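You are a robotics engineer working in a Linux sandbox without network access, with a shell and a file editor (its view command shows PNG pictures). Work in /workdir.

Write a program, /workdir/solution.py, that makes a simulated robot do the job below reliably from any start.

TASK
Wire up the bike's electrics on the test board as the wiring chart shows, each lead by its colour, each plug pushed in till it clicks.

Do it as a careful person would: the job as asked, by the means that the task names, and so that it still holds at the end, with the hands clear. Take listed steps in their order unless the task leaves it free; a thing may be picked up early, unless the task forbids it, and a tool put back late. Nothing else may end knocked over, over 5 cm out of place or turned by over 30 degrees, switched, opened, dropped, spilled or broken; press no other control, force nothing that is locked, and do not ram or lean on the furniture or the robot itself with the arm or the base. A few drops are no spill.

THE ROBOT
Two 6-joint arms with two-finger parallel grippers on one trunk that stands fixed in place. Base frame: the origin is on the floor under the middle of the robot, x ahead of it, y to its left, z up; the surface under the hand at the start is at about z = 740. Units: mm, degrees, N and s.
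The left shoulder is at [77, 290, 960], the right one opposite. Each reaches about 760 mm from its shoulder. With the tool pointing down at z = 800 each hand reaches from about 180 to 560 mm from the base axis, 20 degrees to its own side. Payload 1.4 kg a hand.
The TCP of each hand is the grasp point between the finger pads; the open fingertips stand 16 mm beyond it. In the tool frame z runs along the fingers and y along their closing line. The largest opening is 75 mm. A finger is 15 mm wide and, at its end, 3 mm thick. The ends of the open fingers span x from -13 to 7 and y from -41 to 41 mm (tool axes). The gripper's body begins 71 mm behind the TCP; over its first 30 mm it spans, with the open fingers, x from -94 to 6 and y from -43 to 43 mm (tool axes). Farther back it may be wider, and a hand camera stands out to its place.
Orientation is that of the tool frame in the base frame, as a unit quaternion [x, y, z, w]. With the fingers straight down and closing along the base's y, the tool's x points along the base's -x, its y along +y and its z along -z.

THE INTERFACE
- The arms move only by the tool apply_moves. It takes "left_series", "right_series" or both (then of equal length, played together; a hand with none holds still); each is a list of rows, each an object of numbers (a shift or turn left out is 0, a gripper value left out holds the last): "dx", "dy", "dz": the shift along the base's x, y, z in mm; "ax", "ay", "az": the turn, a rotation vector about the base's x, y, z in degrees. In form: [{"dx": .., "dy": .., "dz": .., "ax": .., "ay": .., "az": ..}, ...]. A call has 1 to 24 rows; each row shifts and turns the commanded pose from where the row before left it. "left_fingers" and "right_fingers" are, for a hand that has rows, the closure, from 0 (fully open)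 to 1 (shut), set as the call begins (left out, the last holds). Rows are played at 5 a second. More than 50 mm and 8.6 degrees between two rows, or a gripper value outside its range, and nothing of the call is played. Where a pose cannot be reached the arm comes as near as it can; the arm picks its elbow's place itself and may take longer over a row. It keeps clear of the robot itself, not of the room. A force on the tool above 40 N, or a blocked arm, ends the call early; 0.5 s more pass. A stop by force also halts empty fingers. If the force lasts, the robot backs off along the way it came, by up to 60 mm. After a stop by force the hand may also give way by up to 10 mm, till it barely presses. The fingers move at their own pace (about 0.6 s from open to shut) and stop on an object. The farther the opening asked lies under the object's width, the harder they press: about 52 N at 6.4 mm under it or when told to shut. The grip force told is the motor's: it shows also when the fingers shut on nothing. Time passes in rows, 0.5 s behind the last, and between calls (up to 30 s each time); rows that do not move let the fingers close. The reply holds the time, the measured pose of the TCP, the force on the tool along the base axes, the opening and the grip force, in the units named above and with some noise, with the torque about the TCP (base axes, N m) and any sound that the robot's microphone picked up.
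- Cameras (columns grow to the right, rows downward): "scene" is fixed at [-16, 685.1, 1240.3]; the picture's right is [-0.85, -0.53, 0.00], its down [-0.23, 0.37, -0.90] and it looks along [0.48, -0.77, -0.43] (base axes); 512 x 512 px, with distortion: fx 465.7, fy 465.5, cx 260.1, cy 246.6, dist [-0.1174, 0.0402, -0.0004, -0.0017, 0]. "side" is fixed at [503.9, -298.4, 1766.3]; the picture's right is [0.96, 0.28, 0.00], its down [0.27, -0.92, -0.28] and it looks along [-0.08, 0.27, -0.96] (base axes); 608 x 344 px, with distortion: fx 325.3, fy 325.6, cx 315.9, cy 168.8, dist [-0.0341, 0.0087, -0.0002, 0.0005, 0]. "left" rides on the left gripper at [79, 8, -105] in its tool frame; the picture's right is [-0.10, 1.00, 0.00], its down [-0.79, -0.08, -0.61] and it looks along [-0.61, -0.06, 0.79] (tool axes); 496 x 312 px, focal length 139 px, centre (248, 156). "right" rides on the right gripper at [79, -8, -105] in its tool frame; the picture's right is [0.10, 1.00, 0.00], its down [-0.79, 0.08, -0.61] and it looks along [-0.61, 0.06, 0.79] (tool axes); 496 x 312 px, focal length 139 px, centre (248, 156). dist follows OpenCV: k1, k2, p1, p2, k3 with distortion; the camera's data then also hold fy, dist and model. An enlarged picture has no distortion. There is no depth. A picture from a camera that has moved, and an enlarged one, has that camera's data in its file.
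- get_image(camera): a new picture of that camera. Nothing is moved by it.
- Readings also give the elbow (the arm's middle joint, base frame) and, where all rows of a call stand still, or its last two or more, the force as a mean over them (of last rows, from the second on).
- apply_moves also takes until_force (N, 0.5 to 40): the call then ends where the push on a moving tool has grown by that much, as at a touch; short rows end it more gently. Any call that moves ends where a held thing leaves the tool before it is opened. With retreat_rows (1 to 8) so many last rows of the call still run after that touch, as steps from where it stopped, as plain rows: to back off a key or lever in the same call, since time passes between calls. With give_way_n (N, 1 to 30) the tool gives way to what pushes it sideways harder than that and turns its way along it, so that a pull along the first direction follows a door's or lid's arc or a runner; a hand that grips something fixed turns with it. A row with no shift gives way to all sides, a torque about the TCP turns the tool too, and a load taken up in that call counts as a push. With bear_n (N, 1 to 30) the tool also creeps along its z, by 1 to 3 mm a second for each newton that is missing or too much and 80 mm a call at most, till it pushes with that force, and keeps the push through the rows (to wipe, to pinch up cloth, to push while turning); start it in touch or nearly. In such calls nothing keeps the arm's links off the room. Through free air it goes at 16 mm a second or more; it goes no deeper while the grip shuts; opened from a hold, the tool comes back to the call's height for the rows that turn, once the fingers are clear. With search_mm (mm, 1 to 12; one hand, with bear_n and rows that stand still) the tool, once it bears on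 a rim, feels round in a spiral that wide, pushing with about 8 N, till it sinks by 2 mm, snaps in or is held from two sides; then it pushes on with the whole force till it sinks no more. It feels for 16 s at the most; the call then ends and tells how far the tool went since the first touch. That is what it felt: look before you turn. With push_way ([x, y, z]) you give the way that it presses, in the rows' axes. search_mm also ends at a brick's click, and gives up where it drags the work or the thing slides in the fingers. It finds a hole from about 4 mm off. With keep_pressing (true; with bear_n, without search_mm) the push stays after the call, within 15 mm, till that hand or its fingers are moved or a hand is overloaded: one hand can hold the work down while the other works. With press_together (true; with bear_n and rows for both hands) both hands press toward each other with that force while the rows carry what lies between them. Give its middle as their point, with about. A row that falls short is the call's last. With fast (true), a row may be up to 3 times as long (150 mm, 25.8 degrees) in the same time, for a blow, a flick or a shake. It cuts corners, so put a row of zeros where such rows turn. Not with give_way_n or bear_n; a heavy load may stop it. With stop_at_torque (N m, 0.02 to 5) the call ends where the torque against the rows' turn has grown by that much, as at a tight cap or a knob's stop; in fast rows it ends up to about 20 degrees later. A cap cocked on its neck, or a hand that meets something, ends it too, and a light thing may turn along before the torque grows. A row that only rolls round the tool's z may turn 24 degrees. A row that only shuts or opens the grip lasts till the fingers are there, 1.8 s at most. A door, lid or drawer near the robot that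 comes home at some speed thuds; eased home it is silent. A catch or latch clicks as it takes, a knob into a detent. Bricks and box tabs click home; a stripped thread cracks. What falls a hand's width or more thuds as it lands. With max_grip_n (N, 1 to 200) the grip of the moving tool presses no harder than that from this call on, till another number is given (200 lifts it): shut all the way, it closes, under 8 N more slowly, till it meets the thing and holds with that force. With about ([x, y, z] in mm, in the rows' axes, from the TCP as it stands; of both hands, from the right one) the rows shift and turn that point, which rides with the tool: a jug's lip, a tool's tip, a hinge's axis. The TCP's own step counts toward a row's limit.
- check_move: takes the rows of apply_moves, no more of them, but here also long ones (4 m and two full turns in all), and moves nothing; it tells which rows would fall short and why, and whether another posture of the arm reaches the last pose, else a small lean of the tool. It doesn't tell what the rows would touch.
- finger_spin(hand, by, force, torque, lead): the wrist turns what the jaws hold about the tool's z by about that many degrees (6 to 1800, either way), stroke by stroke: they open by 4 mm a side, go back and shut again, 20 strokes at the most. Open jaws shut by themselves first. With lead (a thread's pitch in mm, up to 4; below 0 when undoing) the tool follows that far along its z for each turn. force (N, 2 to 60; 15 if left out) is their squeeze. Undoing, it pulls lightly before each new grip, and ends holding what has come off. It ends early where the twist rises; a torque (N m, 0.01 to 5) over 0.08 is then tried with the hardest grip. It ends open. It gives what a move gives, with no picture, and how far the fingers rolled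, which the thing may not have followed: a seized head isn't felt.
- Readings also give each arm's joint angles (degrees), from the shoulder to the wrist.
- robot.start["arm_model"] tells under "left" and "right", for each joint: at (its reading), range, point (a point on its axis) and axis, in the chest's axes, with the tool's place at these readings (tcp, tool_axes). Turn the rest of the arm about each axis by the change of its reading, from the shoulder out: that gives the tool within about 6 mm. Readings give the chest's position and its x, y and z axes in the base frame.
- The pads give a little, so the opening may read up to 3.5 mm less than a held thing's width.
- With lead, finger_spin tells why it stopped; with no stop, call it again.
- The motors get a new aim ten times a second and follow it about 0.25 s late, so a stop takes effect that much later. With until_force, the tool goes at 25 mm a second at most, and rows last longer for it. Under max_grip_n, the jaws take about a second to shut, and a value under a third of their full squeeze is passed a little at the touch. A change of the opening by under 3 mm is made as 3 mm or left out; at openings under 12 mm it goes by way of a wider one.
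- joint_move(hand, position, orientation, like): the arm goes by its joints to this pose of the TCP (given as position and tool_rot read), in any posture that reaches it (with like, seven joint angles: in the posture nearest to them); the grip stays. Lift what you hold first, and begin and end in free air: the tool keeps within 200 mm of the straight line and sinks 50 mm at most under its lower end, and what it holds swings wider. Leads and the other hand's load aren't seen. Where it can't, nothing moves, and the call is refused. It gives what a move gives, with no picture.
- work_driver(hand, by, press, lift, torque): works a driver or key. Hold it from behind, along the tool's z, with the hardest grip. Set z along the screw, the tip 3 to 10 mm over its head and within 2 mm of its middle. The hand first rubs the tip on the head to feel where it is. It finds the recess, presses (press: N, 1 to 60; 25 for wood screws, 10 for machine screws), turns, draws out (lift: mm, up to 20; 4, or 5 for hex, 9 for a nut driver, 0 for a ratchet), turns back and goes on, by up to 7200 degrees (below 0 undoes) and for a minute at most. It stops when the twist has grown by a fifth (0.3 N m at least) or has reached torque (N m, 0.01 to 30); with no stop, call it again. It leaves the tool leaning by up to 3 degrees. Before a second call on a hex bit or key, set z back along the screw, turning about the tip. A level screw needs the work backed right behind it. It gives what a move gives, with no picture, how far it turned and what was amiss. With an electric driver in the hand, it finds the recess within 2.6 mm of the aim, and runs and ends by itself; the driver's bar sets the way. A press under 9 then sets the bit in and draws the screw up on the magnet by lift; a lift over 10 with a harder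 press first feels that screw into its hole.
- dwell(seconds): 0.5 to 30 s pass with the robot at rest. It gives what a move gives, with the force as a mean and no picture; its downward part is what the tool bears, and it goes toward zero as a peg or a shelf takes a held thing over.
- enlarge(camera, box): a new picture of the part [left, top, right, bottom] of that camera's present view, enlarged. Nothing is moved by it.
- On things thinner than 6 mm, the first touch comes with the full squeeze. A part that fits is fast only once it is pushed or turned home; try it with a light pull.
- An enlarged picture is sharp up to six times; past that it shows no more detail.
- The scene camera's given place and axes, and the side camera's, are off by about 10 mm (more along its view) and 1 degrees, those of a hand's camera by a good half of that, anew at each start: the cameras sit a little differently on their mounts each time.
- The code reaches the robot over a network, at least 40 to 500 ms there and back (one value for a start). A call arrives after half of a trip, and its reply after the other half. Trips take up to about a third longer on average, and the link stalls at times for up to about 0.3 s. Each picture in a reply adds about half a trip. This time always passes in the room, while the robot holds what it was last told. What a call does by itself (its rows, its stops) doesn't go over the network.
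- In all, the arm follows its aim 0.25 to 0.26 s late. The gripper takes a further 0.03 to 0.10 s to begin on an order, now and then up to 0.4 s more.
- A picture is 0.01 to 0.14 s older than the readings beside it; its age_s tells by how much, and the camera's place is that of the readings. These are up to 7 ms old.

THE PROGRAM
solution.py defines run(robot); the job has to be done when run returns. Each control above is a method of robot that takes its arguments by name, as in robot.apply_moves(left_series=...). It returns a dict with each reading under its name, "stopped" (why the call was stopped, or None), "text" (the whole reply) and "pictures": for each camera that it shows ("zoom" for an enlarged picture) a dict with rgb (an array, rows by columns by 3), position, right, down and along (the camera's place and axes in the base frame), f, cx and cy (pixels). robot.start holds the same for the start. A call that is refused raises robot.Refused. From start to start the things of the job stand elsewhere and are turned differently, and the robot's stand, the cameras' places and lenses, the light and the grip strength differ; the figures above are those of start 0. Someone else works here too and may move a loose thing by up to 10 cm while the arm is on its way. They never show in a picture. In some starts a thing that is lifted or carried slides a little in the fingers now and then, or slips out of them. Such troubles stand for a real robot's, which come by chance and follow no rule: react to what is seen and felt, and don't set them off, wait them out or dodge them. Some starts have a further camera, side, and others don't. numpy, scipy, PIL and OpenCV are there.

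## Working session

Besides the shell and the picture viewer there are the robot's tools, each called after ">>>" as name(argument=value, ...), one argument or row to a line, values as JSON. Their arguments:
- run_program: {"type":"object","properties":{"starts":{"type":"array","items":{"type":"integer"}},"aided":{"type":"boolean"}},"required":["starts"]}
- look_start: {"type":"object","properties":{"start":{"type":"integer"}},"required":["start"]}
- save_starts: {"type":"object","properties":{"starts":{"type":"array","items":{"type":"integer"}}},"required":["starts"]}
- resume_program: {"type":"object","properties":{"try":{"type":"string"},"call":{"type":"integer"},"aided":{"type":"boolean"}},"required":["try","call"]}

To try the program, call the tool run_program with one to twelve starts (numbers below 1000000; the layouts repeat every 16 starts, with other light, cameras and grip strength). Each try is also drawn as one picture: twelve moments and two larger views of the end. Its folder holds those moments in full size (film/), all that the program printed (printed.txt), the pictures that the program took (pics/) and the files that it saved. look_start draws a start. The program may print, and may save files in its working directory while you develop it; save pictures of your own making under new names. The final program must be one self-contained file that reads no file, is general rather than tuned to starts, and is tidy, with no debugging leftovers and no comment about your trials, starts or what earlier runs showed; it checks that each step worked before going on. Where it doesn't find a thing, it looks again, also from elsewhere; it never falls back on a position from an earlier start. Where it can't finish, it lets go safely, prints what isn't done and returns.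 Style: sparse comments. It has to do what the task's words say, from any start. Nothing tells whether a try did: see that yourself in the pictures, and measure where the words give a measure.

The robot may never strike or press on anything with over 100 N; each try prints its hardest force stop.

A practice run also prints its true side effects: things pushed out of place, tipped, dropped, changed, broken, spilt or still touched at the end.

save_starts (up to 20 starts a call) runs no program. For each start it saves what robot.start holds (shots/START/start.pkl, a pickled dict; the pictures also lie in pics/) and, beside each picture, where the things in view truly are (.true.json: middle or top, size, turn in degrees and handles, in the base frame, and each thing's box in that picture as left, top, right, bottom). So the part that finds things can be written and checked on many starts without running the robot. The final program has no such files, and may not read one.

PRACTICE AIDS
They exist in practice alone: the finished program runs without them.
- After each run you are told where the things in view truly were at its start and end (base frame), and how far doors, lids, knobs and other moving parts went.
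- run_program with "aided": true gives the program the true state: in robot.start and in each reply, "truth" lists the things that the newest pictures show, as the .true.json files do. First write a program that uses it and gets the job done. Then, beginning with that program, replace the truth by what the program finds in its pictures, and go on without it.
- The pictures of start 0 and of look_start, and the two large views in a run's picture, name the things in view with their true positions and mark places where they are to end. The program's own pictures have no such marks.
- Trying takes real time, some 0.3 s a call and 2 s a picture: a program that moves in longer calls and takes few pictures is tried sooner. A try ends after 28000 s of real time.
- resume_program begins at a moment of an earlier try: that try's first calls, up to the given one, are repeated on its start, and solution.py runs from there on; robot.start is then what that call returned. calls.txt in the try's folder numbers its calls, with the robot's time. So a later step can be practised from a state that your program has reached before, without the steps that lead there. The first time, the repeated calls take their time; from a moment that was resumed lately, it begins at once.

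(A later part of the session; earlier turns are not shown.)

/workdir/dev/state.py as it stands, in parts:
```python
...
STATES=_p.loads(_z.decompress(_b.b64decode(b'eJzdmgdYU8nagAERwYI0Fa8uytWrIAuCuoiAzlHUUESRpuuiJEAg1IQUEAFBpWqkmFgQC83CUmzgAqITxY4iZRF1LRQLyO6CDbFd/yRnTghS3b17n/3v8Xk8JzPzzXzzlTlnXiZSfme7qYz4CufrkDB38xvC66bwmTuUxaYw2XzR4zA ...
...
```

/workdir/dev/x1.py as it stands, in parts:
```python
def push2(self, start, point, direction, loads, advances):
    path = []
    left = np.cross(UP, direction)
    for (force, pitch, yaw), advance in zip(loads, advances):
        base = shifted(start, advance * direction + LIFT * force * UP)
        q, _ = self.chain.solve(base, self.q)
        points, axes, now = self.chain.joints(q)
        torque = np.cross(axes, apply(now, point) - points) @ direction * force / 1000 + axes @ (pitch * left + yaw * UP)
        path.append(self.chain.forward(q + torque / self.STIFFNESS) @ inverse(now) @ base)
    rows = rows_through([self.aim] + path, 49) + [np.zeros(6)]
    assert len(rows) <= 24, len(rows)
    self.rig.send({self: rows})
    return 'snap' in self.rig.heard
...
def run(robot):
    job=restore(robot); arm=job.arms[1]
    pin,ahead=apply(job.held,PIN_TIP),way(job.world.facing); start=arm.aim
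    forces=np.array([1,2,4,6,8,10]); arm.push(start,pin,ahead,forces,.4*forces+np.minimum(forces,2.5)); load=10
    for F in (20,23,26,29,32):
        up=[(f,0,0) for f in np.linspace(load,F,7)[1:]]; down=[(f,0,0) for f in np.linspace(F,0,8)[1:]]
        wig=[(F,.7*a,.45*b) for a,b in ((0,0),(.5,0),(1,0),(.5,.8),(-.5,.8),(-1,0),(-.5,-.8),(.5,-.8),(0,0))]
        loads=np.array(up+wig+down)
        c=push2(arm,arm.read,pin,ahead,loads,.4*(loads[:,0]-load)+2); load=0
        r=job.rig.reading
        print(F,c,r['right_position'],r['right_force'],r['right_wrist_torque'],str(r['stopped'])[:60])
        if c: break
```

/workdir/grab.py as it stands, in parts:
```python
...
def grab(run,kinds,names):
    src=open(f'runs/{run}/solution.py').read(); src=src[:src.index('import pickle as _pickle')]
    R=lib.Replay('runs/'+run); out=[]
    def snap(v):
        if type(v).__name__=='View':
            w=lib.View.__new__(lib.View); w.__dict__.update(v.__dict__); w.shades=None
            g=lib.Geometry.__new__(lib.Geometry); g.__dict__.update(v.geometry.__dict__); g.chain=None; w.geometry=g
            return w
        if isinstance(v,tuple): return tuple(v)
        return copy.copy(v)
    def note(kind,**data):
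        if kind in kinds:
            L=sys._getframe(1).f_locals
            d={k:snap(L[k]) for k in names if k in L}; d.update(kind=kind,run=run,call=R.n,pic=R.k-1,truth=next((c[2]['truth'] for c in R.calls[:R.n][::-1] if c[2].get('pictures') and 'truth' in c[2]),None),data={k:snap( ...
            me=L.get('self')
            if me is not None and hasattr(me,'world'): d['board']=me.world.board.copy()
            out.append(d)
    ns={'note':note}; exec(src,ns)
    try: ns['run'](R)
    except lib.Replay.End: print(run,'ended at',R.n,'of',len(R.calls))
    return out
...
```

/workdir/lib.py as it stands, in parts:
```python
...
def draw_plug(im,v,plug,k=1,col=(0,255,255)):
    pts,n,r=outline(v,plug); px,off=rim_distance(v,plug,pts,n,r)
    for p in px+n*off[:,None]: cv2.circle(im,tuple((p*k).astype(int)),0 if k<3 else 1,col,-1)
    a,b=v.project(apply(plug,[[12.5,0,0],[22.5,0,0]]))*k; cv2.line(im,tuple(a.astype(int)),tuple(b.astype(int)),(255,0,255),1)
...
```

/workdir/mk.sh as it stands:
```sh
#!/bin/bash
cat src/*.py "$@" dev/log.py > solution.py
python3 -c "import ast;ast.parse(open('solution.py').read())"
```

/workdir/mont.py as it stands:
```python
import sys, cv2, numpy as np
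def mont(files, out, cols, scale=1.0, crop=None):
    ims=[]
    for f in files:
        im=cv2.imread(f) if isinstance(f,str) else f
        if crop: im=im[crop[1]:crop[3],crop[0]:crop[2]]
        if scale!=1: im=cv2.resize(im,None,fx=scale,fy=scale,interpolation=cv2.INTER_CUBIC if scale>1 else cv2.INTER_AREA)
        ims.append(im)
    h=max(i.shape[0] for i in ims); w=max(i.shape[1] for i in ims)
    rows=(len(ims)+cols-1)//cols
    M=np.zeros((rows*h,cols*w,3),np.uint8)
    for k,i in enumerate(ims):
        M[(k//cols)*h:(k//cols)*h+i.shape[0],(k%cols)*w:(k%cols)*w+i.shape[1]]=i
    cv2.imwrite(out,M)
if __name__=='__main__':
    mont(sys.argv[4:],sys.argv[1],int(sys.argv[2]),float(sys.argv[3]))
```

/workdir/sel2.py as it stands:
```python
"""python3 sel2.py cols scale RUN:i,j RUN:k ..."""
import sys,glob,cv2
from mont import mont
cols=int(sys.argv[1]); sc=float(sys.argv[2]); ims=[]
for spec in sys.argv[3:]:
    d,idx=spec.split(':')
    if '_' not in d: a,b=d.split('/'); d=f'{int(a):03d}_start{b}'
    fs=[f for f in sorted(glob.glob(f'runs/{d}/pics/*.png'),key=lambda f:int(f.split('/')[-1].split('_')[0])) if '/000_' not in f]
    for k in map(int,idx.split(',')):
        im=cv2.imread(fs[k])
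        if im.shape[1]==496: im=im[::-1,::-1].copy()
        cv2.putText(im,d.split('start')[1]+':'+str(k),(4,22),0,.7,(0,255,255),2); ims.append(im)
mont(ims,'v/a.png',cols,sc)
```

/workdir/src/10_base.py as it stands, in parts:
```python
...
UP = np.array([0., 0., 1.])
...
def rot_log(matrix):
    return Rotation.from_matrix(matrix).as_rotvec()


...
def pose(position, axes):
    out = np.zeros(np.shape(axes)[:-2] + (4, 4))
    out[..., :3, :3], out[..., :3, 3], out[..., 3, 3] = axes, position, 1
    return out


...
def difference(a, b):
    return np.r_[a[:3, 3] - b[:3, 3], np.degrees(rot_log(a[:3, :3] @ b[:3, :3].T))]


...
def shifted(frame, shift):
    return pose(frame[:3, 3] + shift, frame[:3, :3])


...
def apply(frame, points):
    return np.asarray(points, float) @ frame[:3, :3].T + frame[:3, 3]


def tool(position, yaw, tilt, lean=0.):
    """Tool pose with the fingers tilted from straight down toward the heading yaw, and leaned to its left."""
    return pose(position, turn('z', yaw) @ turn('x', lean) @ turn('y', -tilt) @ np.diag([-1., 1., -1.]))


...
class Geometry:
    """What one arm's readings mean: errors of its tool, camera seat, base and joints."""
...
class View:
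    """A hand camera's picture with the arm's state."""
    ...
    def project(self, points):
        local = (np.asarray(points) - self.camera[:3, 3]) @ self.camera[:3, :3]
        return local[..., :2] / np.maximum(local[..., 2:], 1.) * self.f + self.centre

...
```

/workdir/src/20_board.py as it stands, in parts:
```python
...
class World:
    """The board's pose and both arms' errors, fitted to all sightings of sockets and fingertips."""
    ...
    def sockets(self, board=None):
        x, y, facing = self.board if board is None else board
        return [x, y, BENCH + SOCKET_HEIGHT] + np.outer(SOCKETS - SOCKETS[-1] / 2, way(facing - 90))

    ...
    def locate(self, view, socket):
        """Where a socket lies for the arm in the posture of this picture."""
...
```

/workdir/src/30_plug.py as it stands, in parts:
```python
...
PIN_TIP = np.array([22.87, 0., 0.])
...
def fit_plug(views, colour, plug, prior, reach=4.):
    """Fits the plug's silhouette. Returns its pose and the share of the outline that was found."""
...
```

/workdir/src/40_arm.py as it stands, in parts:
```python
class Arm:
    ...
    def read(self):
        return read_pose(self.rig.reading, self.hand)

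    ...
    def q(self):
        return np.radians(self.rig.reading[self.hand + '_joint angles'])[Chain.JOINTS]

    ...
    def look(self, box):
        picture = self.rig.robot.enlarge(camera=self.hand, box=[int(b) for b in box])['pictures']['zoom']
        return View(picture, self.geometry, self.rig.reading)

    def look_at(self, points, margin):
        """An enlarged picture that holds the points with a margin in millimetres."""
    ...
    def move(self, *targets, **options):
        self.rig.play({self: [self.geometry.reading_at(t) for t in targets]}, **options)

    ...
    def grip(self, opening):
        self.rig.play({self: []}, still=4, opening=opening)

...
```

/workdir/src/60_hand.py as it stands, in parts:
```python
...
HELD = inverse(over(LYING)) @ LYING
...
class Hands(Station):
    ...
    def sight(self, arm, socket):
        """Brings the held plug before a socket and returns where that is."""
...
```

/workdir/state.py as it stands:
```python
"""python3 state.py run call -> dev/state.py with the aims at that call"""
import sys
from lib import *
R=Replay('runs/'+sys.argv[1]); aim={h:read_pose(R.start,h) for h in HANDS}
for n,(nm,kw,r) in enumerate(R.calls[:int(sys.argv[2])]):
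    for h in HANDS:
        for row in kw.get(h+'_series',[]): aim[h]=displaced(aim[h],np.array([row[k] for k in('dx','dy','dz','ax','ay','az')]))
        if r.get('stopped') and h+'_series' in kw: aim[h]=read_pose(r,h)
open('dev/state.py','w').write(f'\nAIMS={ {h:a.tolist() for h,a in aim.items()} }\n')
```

>>> resume_program(
  try="017_start5",
  call=106,
)

```text
start 5: the program ran to its end; ended at 167 s after 3 calls; force stops 0; side effects: loom blue lead a is still touched; picture: runs/019_start5/film.png
truly, at the start (base frame, mm): white lead middle [336.0, 169.0, 742.0]; white plug middle [449.0, 155.0, 746.0], turned -110.0 degrees; white plug middle [432.0, 110.0, 746.0], turned -110.0 degrees; purple lead middle [395.0, -161.0, 742.0]; purple plug middle [498.0, -206.0, 746.0], turned -125.0 degrees; purple plug middle [470.0, -245.0, 746.0], turned -125.0 degrees; orange lead middle [384.0, 396.0, 742.0]; orange plug middle [497.0, 385.0, 746.0], turned -108.0 degrees; orange plug middle [482.0, 339.0, 746.0], turned -108.0 degrees; red lead middle [252.0, -29.0, 741.0]; red plug middle [364.0, -45.0, 746.0], turned -110.0 degrees; red plug middle [348.0, -90.0, 746.0], turned -110.0 degrees; yellow lead middle [336.0, 240.0, 742.0]; yellow plug middle [448.0, 258.0, 746.0], turned -93.0 degrees; yellow plug middle [446.0, 210.0, 746.0], turned -93.0 degrees; blue lead middle [349.0, -338.0, 742.0]
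truly, at the end (base frame, mm): white lead middle [336.0, 169.0, 742.0]; white plug middle [449.0, 155.0, 746.0], turned -110.0 degrees; white plug middle [432.0, 110.0, 746.0], turned -110.0 degrees; purple lead middle [395.0, -161.0, 742.0]; purple plug middle [498.0, -206.0, 746.0], turned -125.0 degrees; purple plug middle [470.0, -245.0, 746.0], turned -125.0 degrees; orange lead middle [384.0, 396.0, 742.0]; orange plug middle [497.0, 385.0, 746.0], turned -108.0 degrees; orange plug middle [482.0, 339.0, 746.0], turned -108.0 degrees; red lead middle [252.0, -29.0, 741.0]; red plug middle [364.0, -45.0, 746.0], turned -110.0 degrees; red plug middle [348.0, -90.0, 746.0], turned -110.0 degrees; yellow lead middle [336.0, 240.0, 742.0]; yellow plug middle [448.0, 258.0, 746.0], turned -93.0 degrees; yellow plug middle [446.0, 210.0, 746.0], turned -93.0 degrees; blue lead middle [434.0, -219.0, 769.0]
20 False [506.8, -288.8, 788.9] [2.7, 0.4, 0.3] [-0.01, -0.13, 0.02] None
23 True [510.6, -287.6, 789.3] [3.8, -1.3, -0.2] [-0.03, 0.02, 0.01] None
```

```bash
cd /workdir && python3 - <<'E'
s=open('dev/x1.py').read()
a=s.index('    for F in (20')
s=s[:a]+'''    for F,mp,my in [(F,a,b) for F in (21,23.5,26) for a,b in ((0,0),(0,.4),(0,-.4),(.5,0),(-.5,0))]:
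        up=[(f,0,0) for f in np.linspace(load,F,7)[1:]]; down=[(f,0,0) for f in np.linspace(F,0,8)[1:]]
        wig=[(F,mp*a,my*a) for a in (0,.5,1,1,1,.5)]
        loads=np.array(up+wig+down)
        c=push2(arm,arm.read,pin,ahead,loads,.4*(loads[:,0]-load)+2); load=0
        r=job.rig.reading
        print(F,mp,my,c,r['right_position'],np.round(difference(arm.read,start)[3:],1),str(r['stopped'])[:60])
        if c: break
'''
open('dev/x2.py','w').write(s)
E
./mk.sh dev/state.py dev/x2.py
```

```text
(no output)
```

>>> resume_program(
  try="017_start5",
  call=106,
)

```text
start 5: the program ran to its end; ended at 166 s after 3 calls; force stops 0; side effects: loom blue lead a is still touched; picture: runs/020_start5/film.png
truly, at the start (base frame, mm): white lead middle [336.0, 169.0, 742.0]; white plug middle [449.0, 155.0, 746.0], turned -110.0 degrees; white plug middle [432.0, 110.0, 746.0], turned -110.0 degrees; purple lead middle [395.0, -161.0, 742.0]; purple plug middle [498.0, -206.0, 746.0], turned -125.0 degrees; purple plug middle [470.0, -245.0, 746.0], turned -125.0 degrees; orange lead middle [384.0, 396.0, 742.0]; orange plug middle [497.0, 385.0, 746.0], turned -108.0 degrees; orange plug middle [482.0, 339.0, 746.0], turned -108.0 degrees; red lead middle [252.0, -29.0, 741.0]; red plug middle [364.0, -45.0, 746.0], turned -110.0 degrees; red plug middle [348.0, -90.0, 746.0], turned -110.0 degrees; yellow lead middle [336.0, 240.0, 742.0]; yellow plug middle [448.0, 258.0, 746.0], turned -93.0 degrees; yellow plug middle [446.0, 210.0, 746.0], turned -93.0 degrees; blue lead middle [349.0, -338.0, 742.0]
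truly, at the end (base frame, mm): white lead middle [336.0, 169.0, 742.0]; white plug middle [449.0, 155.0, 746.0], turned -110.0 degrees; white plug middle [432.0, 110.0, 746.0], turned -110.0 degrees; purple lead middle [395.0, -161.0, 742.0]; purple plug middle [498.0, -206.0, 746.0], turned -125.0 degrees; purple plug middle [470.0, -245.0, 746.0], turned -125.0 degrees; orange lead middle [384.0, 396.0, 742.0]; orange plug middle [497.0, 385.0, 746.0], turned -108.0 degrees; orange plug middle [482.0, 339.0, 746.0], turned -108.0 degrees; red lead middle [252.0, -29.0, 741.0]; red plug middle [364.0, -45.0, 746.0], turned -110.0 degrees; red plug middle [348.0, -90.0, 746.0], turned -110.0 degrees; yellow lead middle [336.0, 240.0, 742.0]; yellow plug middle [448.0, 258.0, 746.0], turned -93.0 degrees; yellow plug middle [446.0, 210.0, 746.0], turned -93.0 degrees; blue lead middle [434.0, -219.0, 769.0]
21 0 0 False [508.5, -289.2, 789.1] [0.1 0.6 0.1] None
21 0 0.4 True [510.7, -288.1, 789.4] [-0.1  0.9  0. ] None
```

>>> resume_program(
  try="017_start6",
  call=110,
)

```text
start 6: the program ran to its end; ended at 211 s after 16 calls; force stops 1, the hardest at 40 N; side effects: loom green lead a is still touched; loom green lead is still touched; picture: runs/021_start6/film.png
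truly, at the start (base frame, mm): white lead middle [384.0, -28.0, 742.0]; white plug middle [472.0, 44.0, 746.0], turned -63.0 degrees; white plug middle [494.0, 1.0, 746.0], turned -63.0 degrees; purple lead middle [308.0, -252.0, 742.0]; purple plug middle [414.0, -214.0, 746.0], turned -83.0 degrees; purple plug middle [420.0, -262.0, 746.0], turned -83.0 degrees; orange lead middle [349.0, 329.0, 742.0]; orange plug middle [459.0, 305.0, 746.0], turned -115.0 degrees; orange plug middle [439.0, 261.0, 746.0], turned -115.0 degrees; red lead middle [368.0, -178.0, 742.0]; red plug middle [478.0, -150.0, 746.0], turned -88.0 degrees; red plug middle [479.0, -198.0, 746.0], turned -88.0 degrees; yellow lead middle [355.0, 128.0, 742.0]; yellow plug middle [467.0, 139.0, 746.0], turned -96.0 degrees; yellow plug middle [462.0, 92.0, 746.0], turned -96.0 degrees; blue lead middle [385.0, -382.0, 742.0]
truly, at the end (base frame, mm): white lead middle [384.0, -28.0, 742.0]; white plug middle [472.0, 44.0, 746.0], turned -63.0 degrees; white plug middle [494.0, 1.0, 746.0], turned -63.0 degrees; purple lead middle [308.0, -252.0, 742.0]; purple plug middle [414.0, -214.0, 746.0], turned -83.0 degrees; purple plug middle [420.0, -262.0, 746.0], turned -83.0 degrees; orange lead middle [349.0, 329.0, 742.0]; orange plug middle [459.0, 305.0, 746.0], turned -115.0 degrees; orange plug middle [439.0, 261.0, 746.0], turned -115.0 degrees; red lead middle [368.0, -178.0, 742.0]; red plug middle [478.0, -150.0, 746.0], turned -88.0 degrees; red plug middle [479.0, -198.0, 746.0], turned -88.0 degrees; yellow lead middle [355.0, 128.0, 742.0]; yellow plug middle [467.0, 139.0, 746.0], turned -96.0 degrees; yellow plug middle [462.0, 92.0, 746.0], turned -96.0 degrees; blue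 lead middle [385.0, -382.0, 742.0]
21 0 0 False [507.4, -343.4, 782.9] [-0.3  1.7 -0.2] None
21 0 0.4 False [507.7, -344.5, 784.7] [-0.7  3.1 -0.5] None
21 0 -0.4 False [507.6, -343.6, 785.8] [-0.8  3.8 -0.8] None
21 0.5 0 False [507.5, -344.1, 786.4] [-0.8  4.4 -1.1] None
21 -0.5 0 False [507.7, -344.1, 787.9] [-0.9  5.2 -1.2] None
23.5 0 0 False [508.5, -343.7, 791.1] [-1.1  6.2 -1.4] None
23.5 0 0.4 False [508.9, -343.5, 793.6] [-1.2  7.1 -1.2] None
23.5 0 -0.4 False [512.1, -343.3, 794.2] [-1.2  7.1 -1.2] None
23.5 0.5 0 False [523.1, -343.5, 801.3] [-1.3  5.7 -1.1] None
23.5 -0.5 0 False [532.3, -342.2, 807.8] [-1.3  4.8 -1. ] None
26 0 0 False [534.2, -340.1, 808.9] [-1.3  5.5 -0.9] None
26 0 0.4 False [534.4, -339.2, 809.0] [-1.4  6.6 -0.9] None
26 0 -0.4 False [534.5, -337.3, 809.4] [-1.6  8.2 -0.9] None
26 0.5 0 False [535.7, -337.4, 810.5] [-1.7  8.8 -1.1] None
26 -0.5 0 False [532.6, -336.2, 809.1] [-1.9 10.1 -1.1] None
```

```bash
cd /workdir && cat t34.py; sed -i "s/    ns={'note':note}; exec(src,ns)/    full=open(f'runs\/{run}\/solution.py').read(); ns={'note':lambda k,**d:(note(k,**d),ns.get('HOOK',lambda *a:0)(k,d)),'ROBOT':R,'FORCE_TUG':lambda *a:False}; exec(src,ns)/; s/sys._getframe(1)/sys._getframe(2)/" grab.py && time python3 grab.py surv/g17.pkl 017_start1 017_start2 017_start4 017_start5 017_start6 017_start8 017_start9 017_start11
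```

```text
from lib import *
import lib,sys
sys.modules['__main__'].View=View
G=pickle.load(open('surv/g16.pkl','rb'))
ims=[]
col=None
for d in G:
    if d['kind']=='touch': col=d['colour']
    if d['kind']=='sight':
        v=d['view']; held=d['held']; exp=v.tool@held
        def prior(p):
            r=inverse(exp)@p; a=np.degrees(rot_log(r[:3,:3]))
            ray=unit(exp[:3,3]-v.camera[:3,3])
            return np.r_[(p[:3,3]-exp[:3,3])@ray/.3,r[1,3]/1.,a[0]/.5,a[1]/3,a[2]/.5]
        p,s=fit_plug([v],col,exp,prior,4.)
        r=inverse(exp)@p
        print(d['run'][-1],d['pic'],col,'%.2f'%s,r[:3,3].round(1),np.degrees(rot_log(r[:3,:3])).round(1)[1],'tip',(apply(r,PIN_TIP)-PIN_TIP).round(1)[1:],end=' | ' if len(ims)%2==0 else '\n')
        im=v.rgb.copy(); draw_plug(im,v,exp); ims.append(up(im)[60:260,130:370])
mont(ims[:24],'v/a.png',6,1)
017_start1 ended at 215 of 215
017_start2 ended at 215 of 215
017_start4 ended at 215 of 215
017_start5 ended at 215 of 215
017_start6 ended at 215 of 215
017_start8 ended at 215 of 215
017_start9 ended at 215 of 215
017_start11 ended at 215 of 215
211
real	1m4.186s
user	1m32.891s
sys	0m3.843s
```

```bash
cd /workdir && sed -i "s/g16.pkl/g17.pkl/; s/d\['run'\]\[-1\]/d['run'][9:]/; s/ims.append(up(im)\[60:260,130:370\])/im=up(im)[30:210,150:350].copy(); cv2.putText(im,d['run'][9:]+':'+str(d['pic']),(2,14),0,.5,(0,255,255),1); ims.append(im)/" t34.py && python3 t34.py
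```

```text
Traceback (most recent call last):
  File "/workdir/t34.py", line 10, in <module>
    v=d['view']; held=d['held']; exp=v.tool@held
                      ~^^^^^^^^
KeyError: 'held'
```

View /workdir/v/a.png

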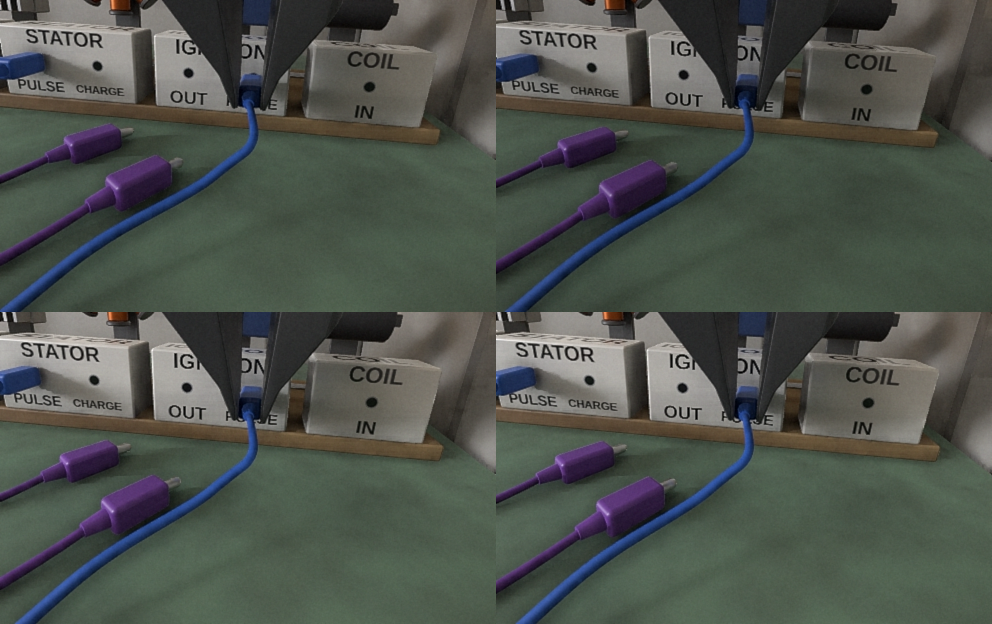

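```bash
cd /workdir && sed -i "s/held=d\['held'\]/held=d['data']['held']/" t34.py && python3 t34.py
```

```text
1 28 green 0.61 [-0.1  0.2 -0.4] -1.3 tip [0.2 0.2] | 1 36 green 0.68 [-0.2  0.4 -0.3] 0.6 tip [ 0.3 -0.6]
2 26 blue 0.41 [0.1 0.9 0.4] -3.4 tip [1.  1.8] | 2 32 blue 0.44 [-0.1  1.1 -0. ] -3.3 tip [1.2 1.3]
2 63 orange 0.52 [ 0.1 -0.5  0.2] -0.1 tip [-0.6  0.2] | 4 27 yellow 0.65 [0.1 0.8 0.5] 0.4 tip [0.9 0.3]
4 49 purple 0.65 [ 0.3 -0.8  0.7] 0.1 tip [-0.7  0.7] | 4 55 purple 0.67 [-0.   0.4 -0.2] 0.1 tip [ 0.4 -0.2]
5 26 blue 0.65 [-0.   0.4 -0.1] -0.4 tip [0.6 0. ] | 5 34 blue 0.74 [-0.1  0.6 -0.2] -0.9 tip [0.7 0.1]
5 42 blue 0.71 [-0.1  0.5 -0.3] -0.6 tip [ 0.7 -0. ] | 6 38 green 0.62 [0.2 0.6 0.9] 0.9 tip [0.7 0.5]
6 45 green 0.59 [-1.2  0.8 -4.1] -1.6 tip [ 0.9 -3.4] | 8 26 red 0.61 [0.3 0.7 0.7] -0.7 tip [0.8 1. ]
8 33 red 0.59 [0.3 0.7 0.9] 1.3 tip [0.7 0.4] | 8 54 blue 0.71 [0.3 0.7 0.8] 1.2 tip [0.8 0.3]
8 58 blue 0.64 [0.3 0.8 0.8] -0.7 tip [0.9 1.1] | 9 26 blue 0.33 [0.2 0.3 0.5] -2.7 tip [0.3 1.6]
9 34 blue 0.41 [0.4 1.3 1.4] 1.1 tip [1.5 0.9] | 9 43 green 0.39 [-0.1  0.7 -0. ] -0.8 tip [0.7 0.3]
9 47 green 0.39 [-0.2  0.8 -0.3] -0.2 tip [ 0.9 -0.2] | 9 54 red 0.35 [-0.2  0.8 -0.3] -2.3 tip [0.8 0.6]
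11 27 red 0.78 [ 0.1 -0.1 -0. ] -0.3 tip [0.1 0.1] | 11 33 red 0.69 [0.3 0.2 0.8] -0.8 tip [0.2 1.1]
11 44 yellow 0.75 [0.1 0.1 0. ] -0.3 tip [0.3 0.1] | 11 48 yellow 0.75 [-0.1 -0.1 -0.6] -0.2 tip [ 0.1 -0.5]
11 55 purple 0.75 [-0.2  0.2 -0.5] -0.7 tip [ 0.4 -0.2] | 
```

View /workdir/v/a.png

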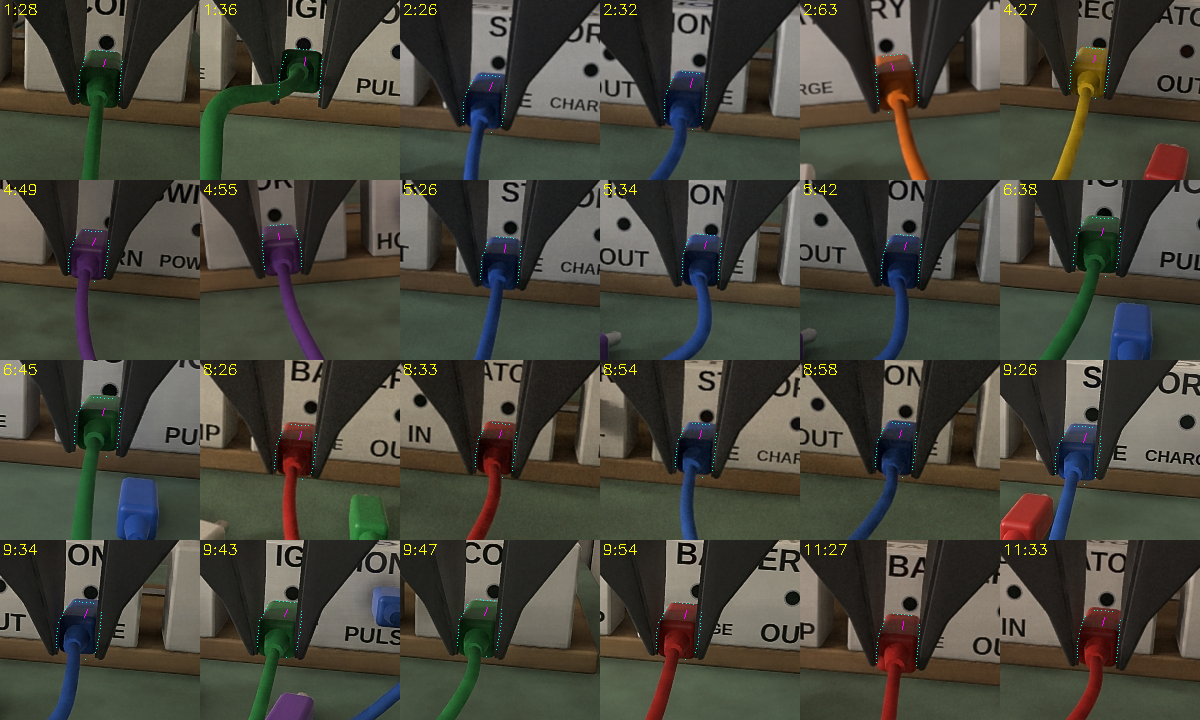

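```bash
cd /workdir && python3 - <<'E'
s=open('dev/x1.py').read()
a=s.index('    for F in (20')
s=s[:a]+'''    arm.look([124,40,372,196])
    loads=np.array([(f,0,0) for f in (7,4,2,1)])
    push2(arm,arm.read,pin,ahead,loads,.4*(loads[:,0]-load)+2)
    arm.look([124,40,372,196])
    arm.grip(30)
    arm.look([124,40,372,196])
    arm.move(shifted(arm.tool,50*UP),pace=15)
    hole=job.world.sockets()[11]
    arm.move(tool(hole+[10,0,70],0,0),opening=75)
    arm.look_at(hole,30)
    arm.move(tool(hole+[-70,-70,30],45,35),opening=75)
    arm.look_at(hole,30)
'''
open('dev/x3.py','w').write(s)
E
./mk.sh dev/state.py dev/x3.py
```

```text
(no output)
```

>>> resume_program(
  try="017_start6",
  call=110,
)

```text
start 6: the program ran to its end; ended at 148 s after 8 calls; force stops 0; side effects: none; picture: runs/022_start6/film.png
truly, at the start (base frame, mm): white lead middle [384.0, -28.0, 742.0]; white plug middle [472.0, 44.0, 746.0], turned -63.0 degrees; white plug middle [494.0, 1.0, 746.0], turned -63.0 degrees; purple lead middle [308.0, -252.0, 742.0]; purple plug middle [414.0, -214.0, 746.0], turned -83.0 degrees; purple plug middle [420.0, -262.0, 746.0], turned -83.0 degrees; orange lead middle [349.0, 329.0, 742.0]; orange plug middle [459.0, 305.0, 746.0], turned -115.0 degrees; orange plug middle [439.0, 261.0, 746.0], turned -115.0 degrees; red lead middle [368.0, -178.0, 742.0]; red plug middle [478.0, -150.0, 746.0], turned -88.0 degrees; red plug middle [479.0, -198.0, 746.0], turned -88.0 degrees; yellow lead middle [355.0, 128.0, 742.0]; yellow plug middle [467.0, 139.0, 746.0], turned -96.0 degrees; yellow plug middle [462.0, 92.0, 746.0], turned -96.0 degrees; blue lead middle [385.0, -382.0, 742.0]
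truly, at the end (base frame, mm): white lead middle [384.0, -28.0, 742.0]; white plug middle [472.0, 44.0, 746.0], turned -63.0 degrees; white plug middle [494.0, 1.0, 746.0], turned -63.0 degrees; purple lead middle [308.0, -252.0, 742.0]; purple plug middle [414.0, -214.0, 746.0], turned -83.0 degrees; purple plug middle [420.0, -262.0, 746.0], turned -83.0 degrees; orange lead middle [349.0, 329.0, 742.0]; orange plug middle [459.0, 305.0, 746.0], turned -115.0 degrees; orange plug middle [439.0, 261.0, 746.0], turned -115.0 degrees; red lead middle [368.0, -178.0, 742.0]; red plug middle [478.0, -150.0, 746.0], turned -88.0 degrees; red plug middle [479.0, -198.0, 746.0], turned -88.0 degrees; yellow lead middle [355.0, 128.0, 742.0]; yellow plug middle [467.0, 139.0, 746.0], turned -96.0 degrees; yellow plug middle [462.0, 92.0, 746.0], turned -96.0 degrees; blue lead middle [385.0, -382.0, 742.0]
Traceback (most recent call last):
  File "solution.py", line 1594, in run
    _run(ROBOT)
    ~~~~^^^^^^^
  File "solution.py", line 1552, in run
    arm.move(tool(hole+[10,0,70],0,0),opening=75)
    ~~~~~~~~^^^^^^^^^^^^^^^^^^^^^^^^^^^^^^^^^^^^^
  File "solution.py", line 802, in move
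    self.rig.play({self: [self.geometry.reading_at(t) for t in targets]}, **options)
    ~~~~~~~~~~~~~^^^^^^^^^^^^^^^^^^^^^^^^^^^^^^^^^^^^^^^^^^^^^^^^^^^^^^^^^^^^^^^^^^^
  File "solution.py", line 897, in play
    raise Trouble(hitch)
<run_path>.Trouble: right hand out of reach, approached as far as the arm can
```

```bash
cd /workdir && python3 sel2.py 3 .9 22/6:-5,-4,-3,-2,-1
```

```text
Traceback (most recent call last):
  File "/workdir/sel2.py", line 10, in <module>
    im=cv2.imread(fs[k])
                  ~~^^^
IndexError: list index out of range
```

View /workdir/v/a.png

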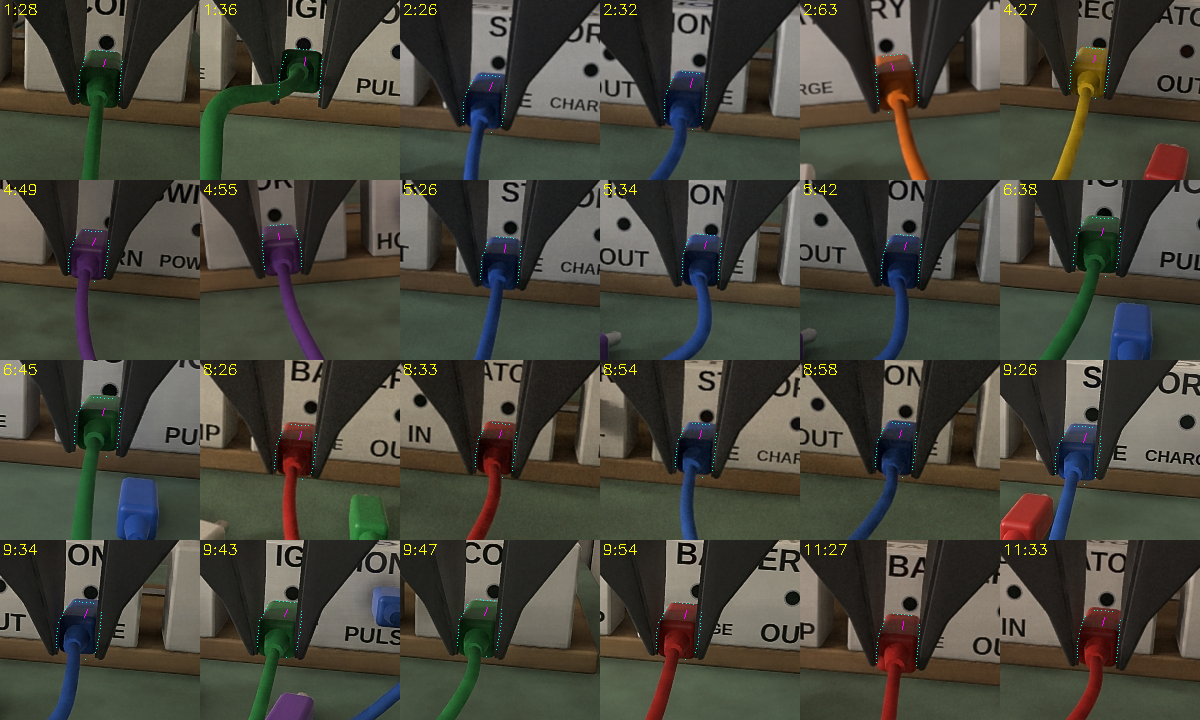

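```bash
cd /workdir && rm v/a.png; python3 - <<'E'
import glob,cv2
from mont import mont
fs=sorted(glob.glob('runs/022_start6/pics/*zoom.png')); print(fs)
mont([cv2.imread(f)[::-1,::-1][20:190,150:350] for f in fs],'v/a.png',3,2)
E
```

```text
['runs/022_start6/pics/136_zoom.png', 'runs/022_start6/pics/138_zoom.png', 'runs/022_start6/pics/140_zoom.png']
```

View /workdir/v/a.png

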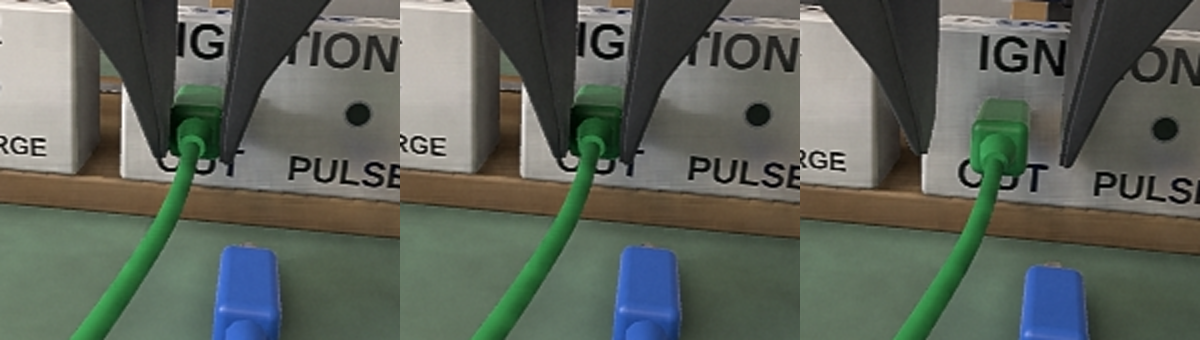

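```bash
cd /workdir && python3 - <<'E'
s=open('dev/x3.py').read()
a=s.index('    arm.move(tool(hole+[10')
s=s[:a]+'''    arm.move(tool(hole+[-20,0,70],0,25),opening=75)
    arm.look_at(hole,30)
    arm.move(tool(hole+[-75,-20,40],60,35),opening=75)
    arm.look_at(hole,30)
    arm.move(tool(hole+[-70,-10,0],80,45),opening=75)
    arm.look_at(hole,30)
'''
open('dev/x3.py','w').write(s)
E
./mk.sh dev/state.py dev/x3.py; python3 brief.py 016 6 | cut -c1-900
```

```text
6 n=905 t=1229 cpu=0 STOP [84 stopped in row 1 (right hand): force on th] [153 row 1 steps farther than a row can; nothing mo] [191 row 1 steps farther than a row can; nothing mo] [242 fingers did not close on orange plug a] [265 fingers did not close on orange plug a] [311 row 1 steps farther than a row can; nothing mo] [340 row 1 steps farther than a row can; nothing mo] [386 row 1 steps farther than a row can; nothing mo] STOP [452 stopped in row 6 (right hand): force on th] STOP LEANT [469 stopped in row 7 (right hand): arm was blo] LEANT ok1(5) [537 fingers did not close on blue plug alo] [583 row 1 steps farther than a row can; nothing mo] [628 row 1 steps farther than a row can; nothing mo] LEANT LEANT STOP LEANT [662 stopped in row 3 (right hand): arm was blo] LEANT LEANT LEANT STOP LEANT [694 stopped in row 13 (right hand): arm was bl] ok1(8) ok1(3) STOP [804 stopped in row 7 (r
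```

>>> resume_program(
  try="017_start6",
  call=110,
)

```text
start 6: the program ran to its end; ended at 152 s after 13 calls; force stops 0; side effects: loom green lead a is still touched; picture: runs/023_start6/film.png
truly, at the start (base frame, mm): white lead middle [384.0, -28.0, 742.0]; white plug middle [472.0, 44.0, 746.0], turned -63.0 degrees; white plug middle [494.0, 1.0, 746.0], turned -63.0 degrees; purple lead middle [308.0, -252.0, 742.0]; purple plug middle [414.0, -214.0, 746.0], turned -83.0 degrees; purple plug middle [420.0, -262.0, 746.0], turned -83.0 degrees; orange lead middle [349.0, 329.0, 742.0]; orange plug middle [459.0, 305.0, 746.0], turned -115.0 degrees; orange plug middle [439.0, 261.0, 746.0], turned -115.0 degrees; red lead middle [368.0, -178.0, 742.0]; red plug middle [478.0, -150.0, 746.0], turned -88.0 degrees; red plug middle [479.0, -198.0, 746.0], turned -88.0 degrees; yellow lead middle [355.0, 128.0, 742.0]; yellow plug middle [467.0, 139.0, 746.0], turned -96.0 degrees; yellow plug middle [462.0, 92.0, 746.0], turned -96.0 degrees; blue lead middle [385.0, -382.0, 742.0]
truly, at the end (base frame, mm): white lead middle [384.0, -28.0, 742.0]; white plug middle [472.0, 44.0, 746.0], turned -63.0 degrees; white plug middle [494.0, 1.0, 746.0], turned -63.0 degrees; purple lead middle [308.0, -251.0, 742.0]; purple plug middle [414.0, -214.0, 746.0], turned -83.0 degrees; purple plug middle [420.0, -262.0, 746.0], turned -83.0 degrees; orange lead middle [349.0, 329.0, 742.0]; orange plug middle [459.0, 305.0, 746.0], turned -115.0 degrees; orange plug middle [439.0, 261.0, 746.0], turned -115.0 degrees; red lead middle [368.0, -178.0, 742.0]; red plug middle [478.0, -150.0, 746.0], turned -88.0 degrees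; red plug middle [479.0, -198.0, 746.0], turned -88.0 degrees; yellow lead middle [355.0, 128.0, 742.0]; yellow plug middle [467.0, 139.0, 746.0], turned -96.0 degrees; yellow plug middle [462.0, 92.0, 746.0], turned -96.0 degrees; blue lead middle [385.0, -382.0, 742.0]
```

```bash
cd /workdir && python3 - <<'E'
import glob,cv2
from mont import mont
fs=sorted(glob.glob('runs/023_start6/pics/*zoom.png')); print(fs)
mont([cv2.imread(f)[::-1,::-1] for f in fs[2:]],'v/a.png',2,1.2)
E
```

```text
['runs/023_start6/pics/136_zoom.png', 'runs/023_start6/pics/138_zoom.png', 'runs/023_start6/pics/140_zoom.png', 'runs/023_start6/pics/144_zoom.png', 'runs/023_start6/pics/146_zoom.png', 'runs/023_start6/pics/148_zoom.png']
```

View /workdir/v/a.png

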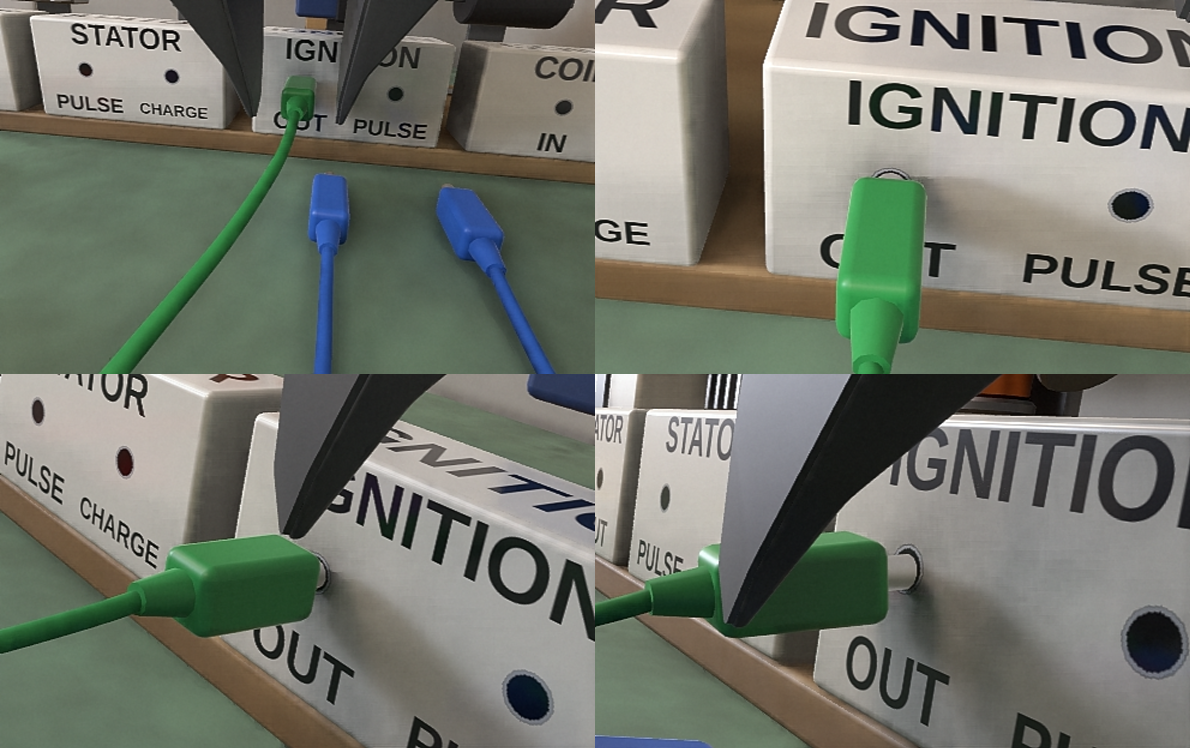

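```bash
cd /workdir && python3 - <<'E'
s=open('dev/x1.py').read()
s=s.replace('LIFT * force * UP','LIFT * (force-10) * UP').replace('LIFT=0.','LIFT=.2')
a=s.index('    for F in (20')
s=s[:a]+'''    base=arm.read; print(difference(base,start))
    for F in (22,25,28,31,34):
        up=[(f,0,0) for f in np.linspace(load,F,7)[1:]]; down=[(f,0,0) for f in np.linspace(F,10,6)[1:]]
        wig=[(F,.7*a,.45*b) for a,b in ((0,0),(-.5,0),(-1,0),(-.5,.8),(.5,.8),(1,0),(.5,-.8),(-.5,-.8),(-1,0),(-.5,0),(0,0))]
        loads=np.array(up+wig+down)
        c=push2(arm,base,pin,ahead,loads,.28*(loads[:,0]-10)+1)
        r=job.rig.reading
        print(F,c,np.round(difference(arm.read,base),1),r['right_force'],r['right_wrist_torque'],str(r['stopped'])[:60])
        if c: break
'''
open('dev/x2.py','w').write(s)
E
./mk.sh dev/state.py dev/x2.py
```

```text
(no output)
```

>>> resume_program(
  try="017_start6",
  call=110,
)

```text
start 6: the program ran to its end; ended at 160 s after 5 calls; force stops 0; side effects: loom green lead a is still touched; picture: runs/024_start6/film.png
truly, at the start (base frame, mm): white lead middle [384.0, -28.0, 742.0]; white plug middle [472.0, 44.0, 746.0], turned -63.0 degrees; white plug middle [494.0, 1.0, 746.0], turned -63.0 degrees; purple lead middle [308.0, -252.0, 742.0]; purple plug middle [414.0, -214.0, 746.0], turned -83.0 degrees; purple plug middle [420.0, -262.0, 746.0], turned -83.0 degrees; orange lead middle [349.0, 329.0, 742.0]; orange plug middle [459.0, 305.0, 746.0], turned -115.0 degrees; orange plug middle [439.0, 261.0, 746.0], turned -115.0 degrees; red lead middle [368.0, -178.0, 742.0]; red plug middle [478.0, -150.0, 746.0], turned -88.0 degrees; red plug middle [479.0, -198.0, 746.0], turned -88.0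 degrees; yellow lead middle [355.0, 128.0, 742.0]; yellow plug middle [467.0, 139.0, 746.0], turned -96.0 degrees; yellow plug middle [462.0, 92.0, 746.0], turned -96.0 degrees; blue lead middle [385.0, -382.0, 742.0]
truly, at the end (base frame, mm): white lead middle [384.0, -28.0, 742.0]; white plug middle [472.0, 44.0, 746.0], turned -63.0 degrees; white plug middle [494.0, 1.0, 746.0], turned -63.0 degrees; purple lead middle [308.0, -252.0, 742.0]; purple plug middle [414.0, -214.0, 746.0], turned -83.0 degrees; purple plug middle [420.0, -262.0, 746.0], turned -83.0 degrees; orange lead middle [349.0, 329.0, 742.0]; orange plug middle [459.0, 305.0, 746.0], turned -115.0 degrees; orange plug middle [439.0, 261.0, 746.0], turned -115.0 degrees; red lead middle [368.0, -178.0, 742.0]; red plug middle [478.0, -150.0, 746.0], turned -88.0 degrees; red plug middle [479.0, -198.0, 746.0], turned -88.0 degrees; yellow lead middle [355.0, 128.0, 742.0]; yellow plug middle [467.0, 139.0, 746.0], turned -96.0 degrees; yellow plug middle [462.0, 92.0, 746.0], turned -96.0 degrees; blue lead middle [385.0, -382.0, 742.0]
[0.42020577 1.51728253 2.70703904 0.08521562 1.37567308 0.03315338]
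22 False [ 0.8  0.7  4.  -0.2  1.6 -0.5] [-3.1, -1.8, 2.0] [-0.03, 0.12, -0.1] None
25 False [ 0.9  0.8  4.  -0.2  1.1 -0.5] [-5.2, -0.5, 1.3] [-0.02, 0.15, -0.09] None
28 False [ 1.6  1.   4.9 -0.3  1.1 -0.6] [-4.8, -1.4, 4.7] [-0.02, -0.2, -0.1] None
31 False [-0.3  0.1  6.6 -0.4  2.8 -0.6] [-5.5, 1.4, -2.6] [-0.1, 0.09, -0.02] stopped in row 10 (right hand): the arm was blocked; the com
Traceback (most recent call last):
  File "solution.py", line 1591, in run
    _run(ROBOT)
    ~~~~^^^^^^^
  File "solution.py", line 1549, in run
    c=push2(arm,base,pin,ahead,loads,.28*(loads[:,0]-10)+1)
  File "solution.py", line 1536, in push2
    assert len(rows) <= 24, len(rows)
           ^^^^^^^^^^^^^^^
AssertionError: 25
```

```bash
cd /workdir && cat > t38.py <<'E'
from lib import *
import glob
exec(open('dev/state.py').read())
s=STATES[139.4]; g=Geometry(s['start'],'right'); g.errors=s['errors'][1]; g.white=s['white'][1]
print(g.errors[:15], g.errors[15:21]); print('held',difference(s['held'],HELD))
L=pickle.load(open('runs/023_start6/log.pkl','rb')); fs=sorted(glob.glob('runs/023_start6/pics/*zoom.png'))
W=World([g,g]); W.board=s['board']; V=[]; print(W.board)
for e in L[1:]:
    if e[0]=='apply_moves': last=e[2]
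    if e[0]=='enlarge':
        p=dict(e[2]['pictures']['zoom']); p['rgb']=cv2.imread(fs[len(V)])[...,::-1].copy(); V.append(View(p,g,last))
ims=[]
for k,v in enumerate(V):
    W.sight(v,10,{11}); hole=W.locate(v,11)
    print(k,list(v.holes),hole-W.sockets()[11])
    if k>=2:
        def prior(p): return np.r_[(apply(p,PIN_TIP)-hole)[1:]/2,np.degrees(p[2,1])/10]
        p,sh=fit_plug([v],'green',pose(hole-[17,0,0],np.eye(3)),prior,4.)
        print('   ',sh,'tip',apply(p,PIN_TIP)-hole,np.degrees(rot_log(p[:3,:3])))
    else:
        p=v.tool@s['held']; print('  believed tip',apply(p,PIN_TIP)-hole,np.degrees(rot_log(p[:3,:3])))
        p,sh=fit_plug([v],'green',p,lambda q:np.degrees(rot_log(q[:3,:3]))/[3,10,10],2.); print('   ',sh,'tip',apply(p,PIN_TIP)-hole,np.degrees(rot_log(p[:3,:3])))
    im=v.rgb.copy(); draw_plug(im,v,p); cv2.circle(im,tuple(v.project(hole).astype(int)),2,(255,0,0),-1); ims.append(up(im))
mont(ims[2:],'v/a.png',2,1)
E
python3 t38.py
```

```text
[-5.34  1.13 -1.75 -0.1  -0.2  -0.04  1.48 -1.54 11.67 -0.14 -0.7  -0.41 -1.84 -0.71  0.28] [ 0.88  0.06  0.15 -2.27 -0.57 -2.54]
held [ 2.01 -0.   -1.42  0.    0.77  0.  ]
[541.34 -82.32   1.45]
0 [9, 10, 12] [1.   0.63 1.2 ]
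  believed tip [ 4.22  0.29 -0.09] [0.14 0.85 1.54]
    0.8666666666666667 tip [21.9   1.95 -2.16] [ 0.72 -4.69  1.91]
1 [9, 10, 12, 13] [0.39 0.5  0.1 ]
  believed tip [ 2.5  -0.08 -0.03] [-0.1   1.53  1.18]
    0.9032258064516129 tip [20.7   1.32 -2.4 ] [ 0.82 -4.22  1.14]
2 [9, 10, 12, 13] [0.34 0.44 0.09]
    0.7096774193548387 tip [ 8.62  0.42 -0.35] [-0.28 -0.5   1.8 ]
3 [12] [0.28 0.26 0.24]
    1.0 tip [ 5.    0.32 -0.05] [0.03 3.14 1.75]
4 [9, 10, 12] [ 1.42 -2.82 -0.5 ]
    1.0 tip [ 4.5  -1.43  0.71] [0.25 1.23 0.51]
5 [9] [ 0.37 -0.12  0.08]
    0.7692307692307693 tip [ 4.86 -3.31 -0.23] [ 1.61 -8.99 -1.68]
```

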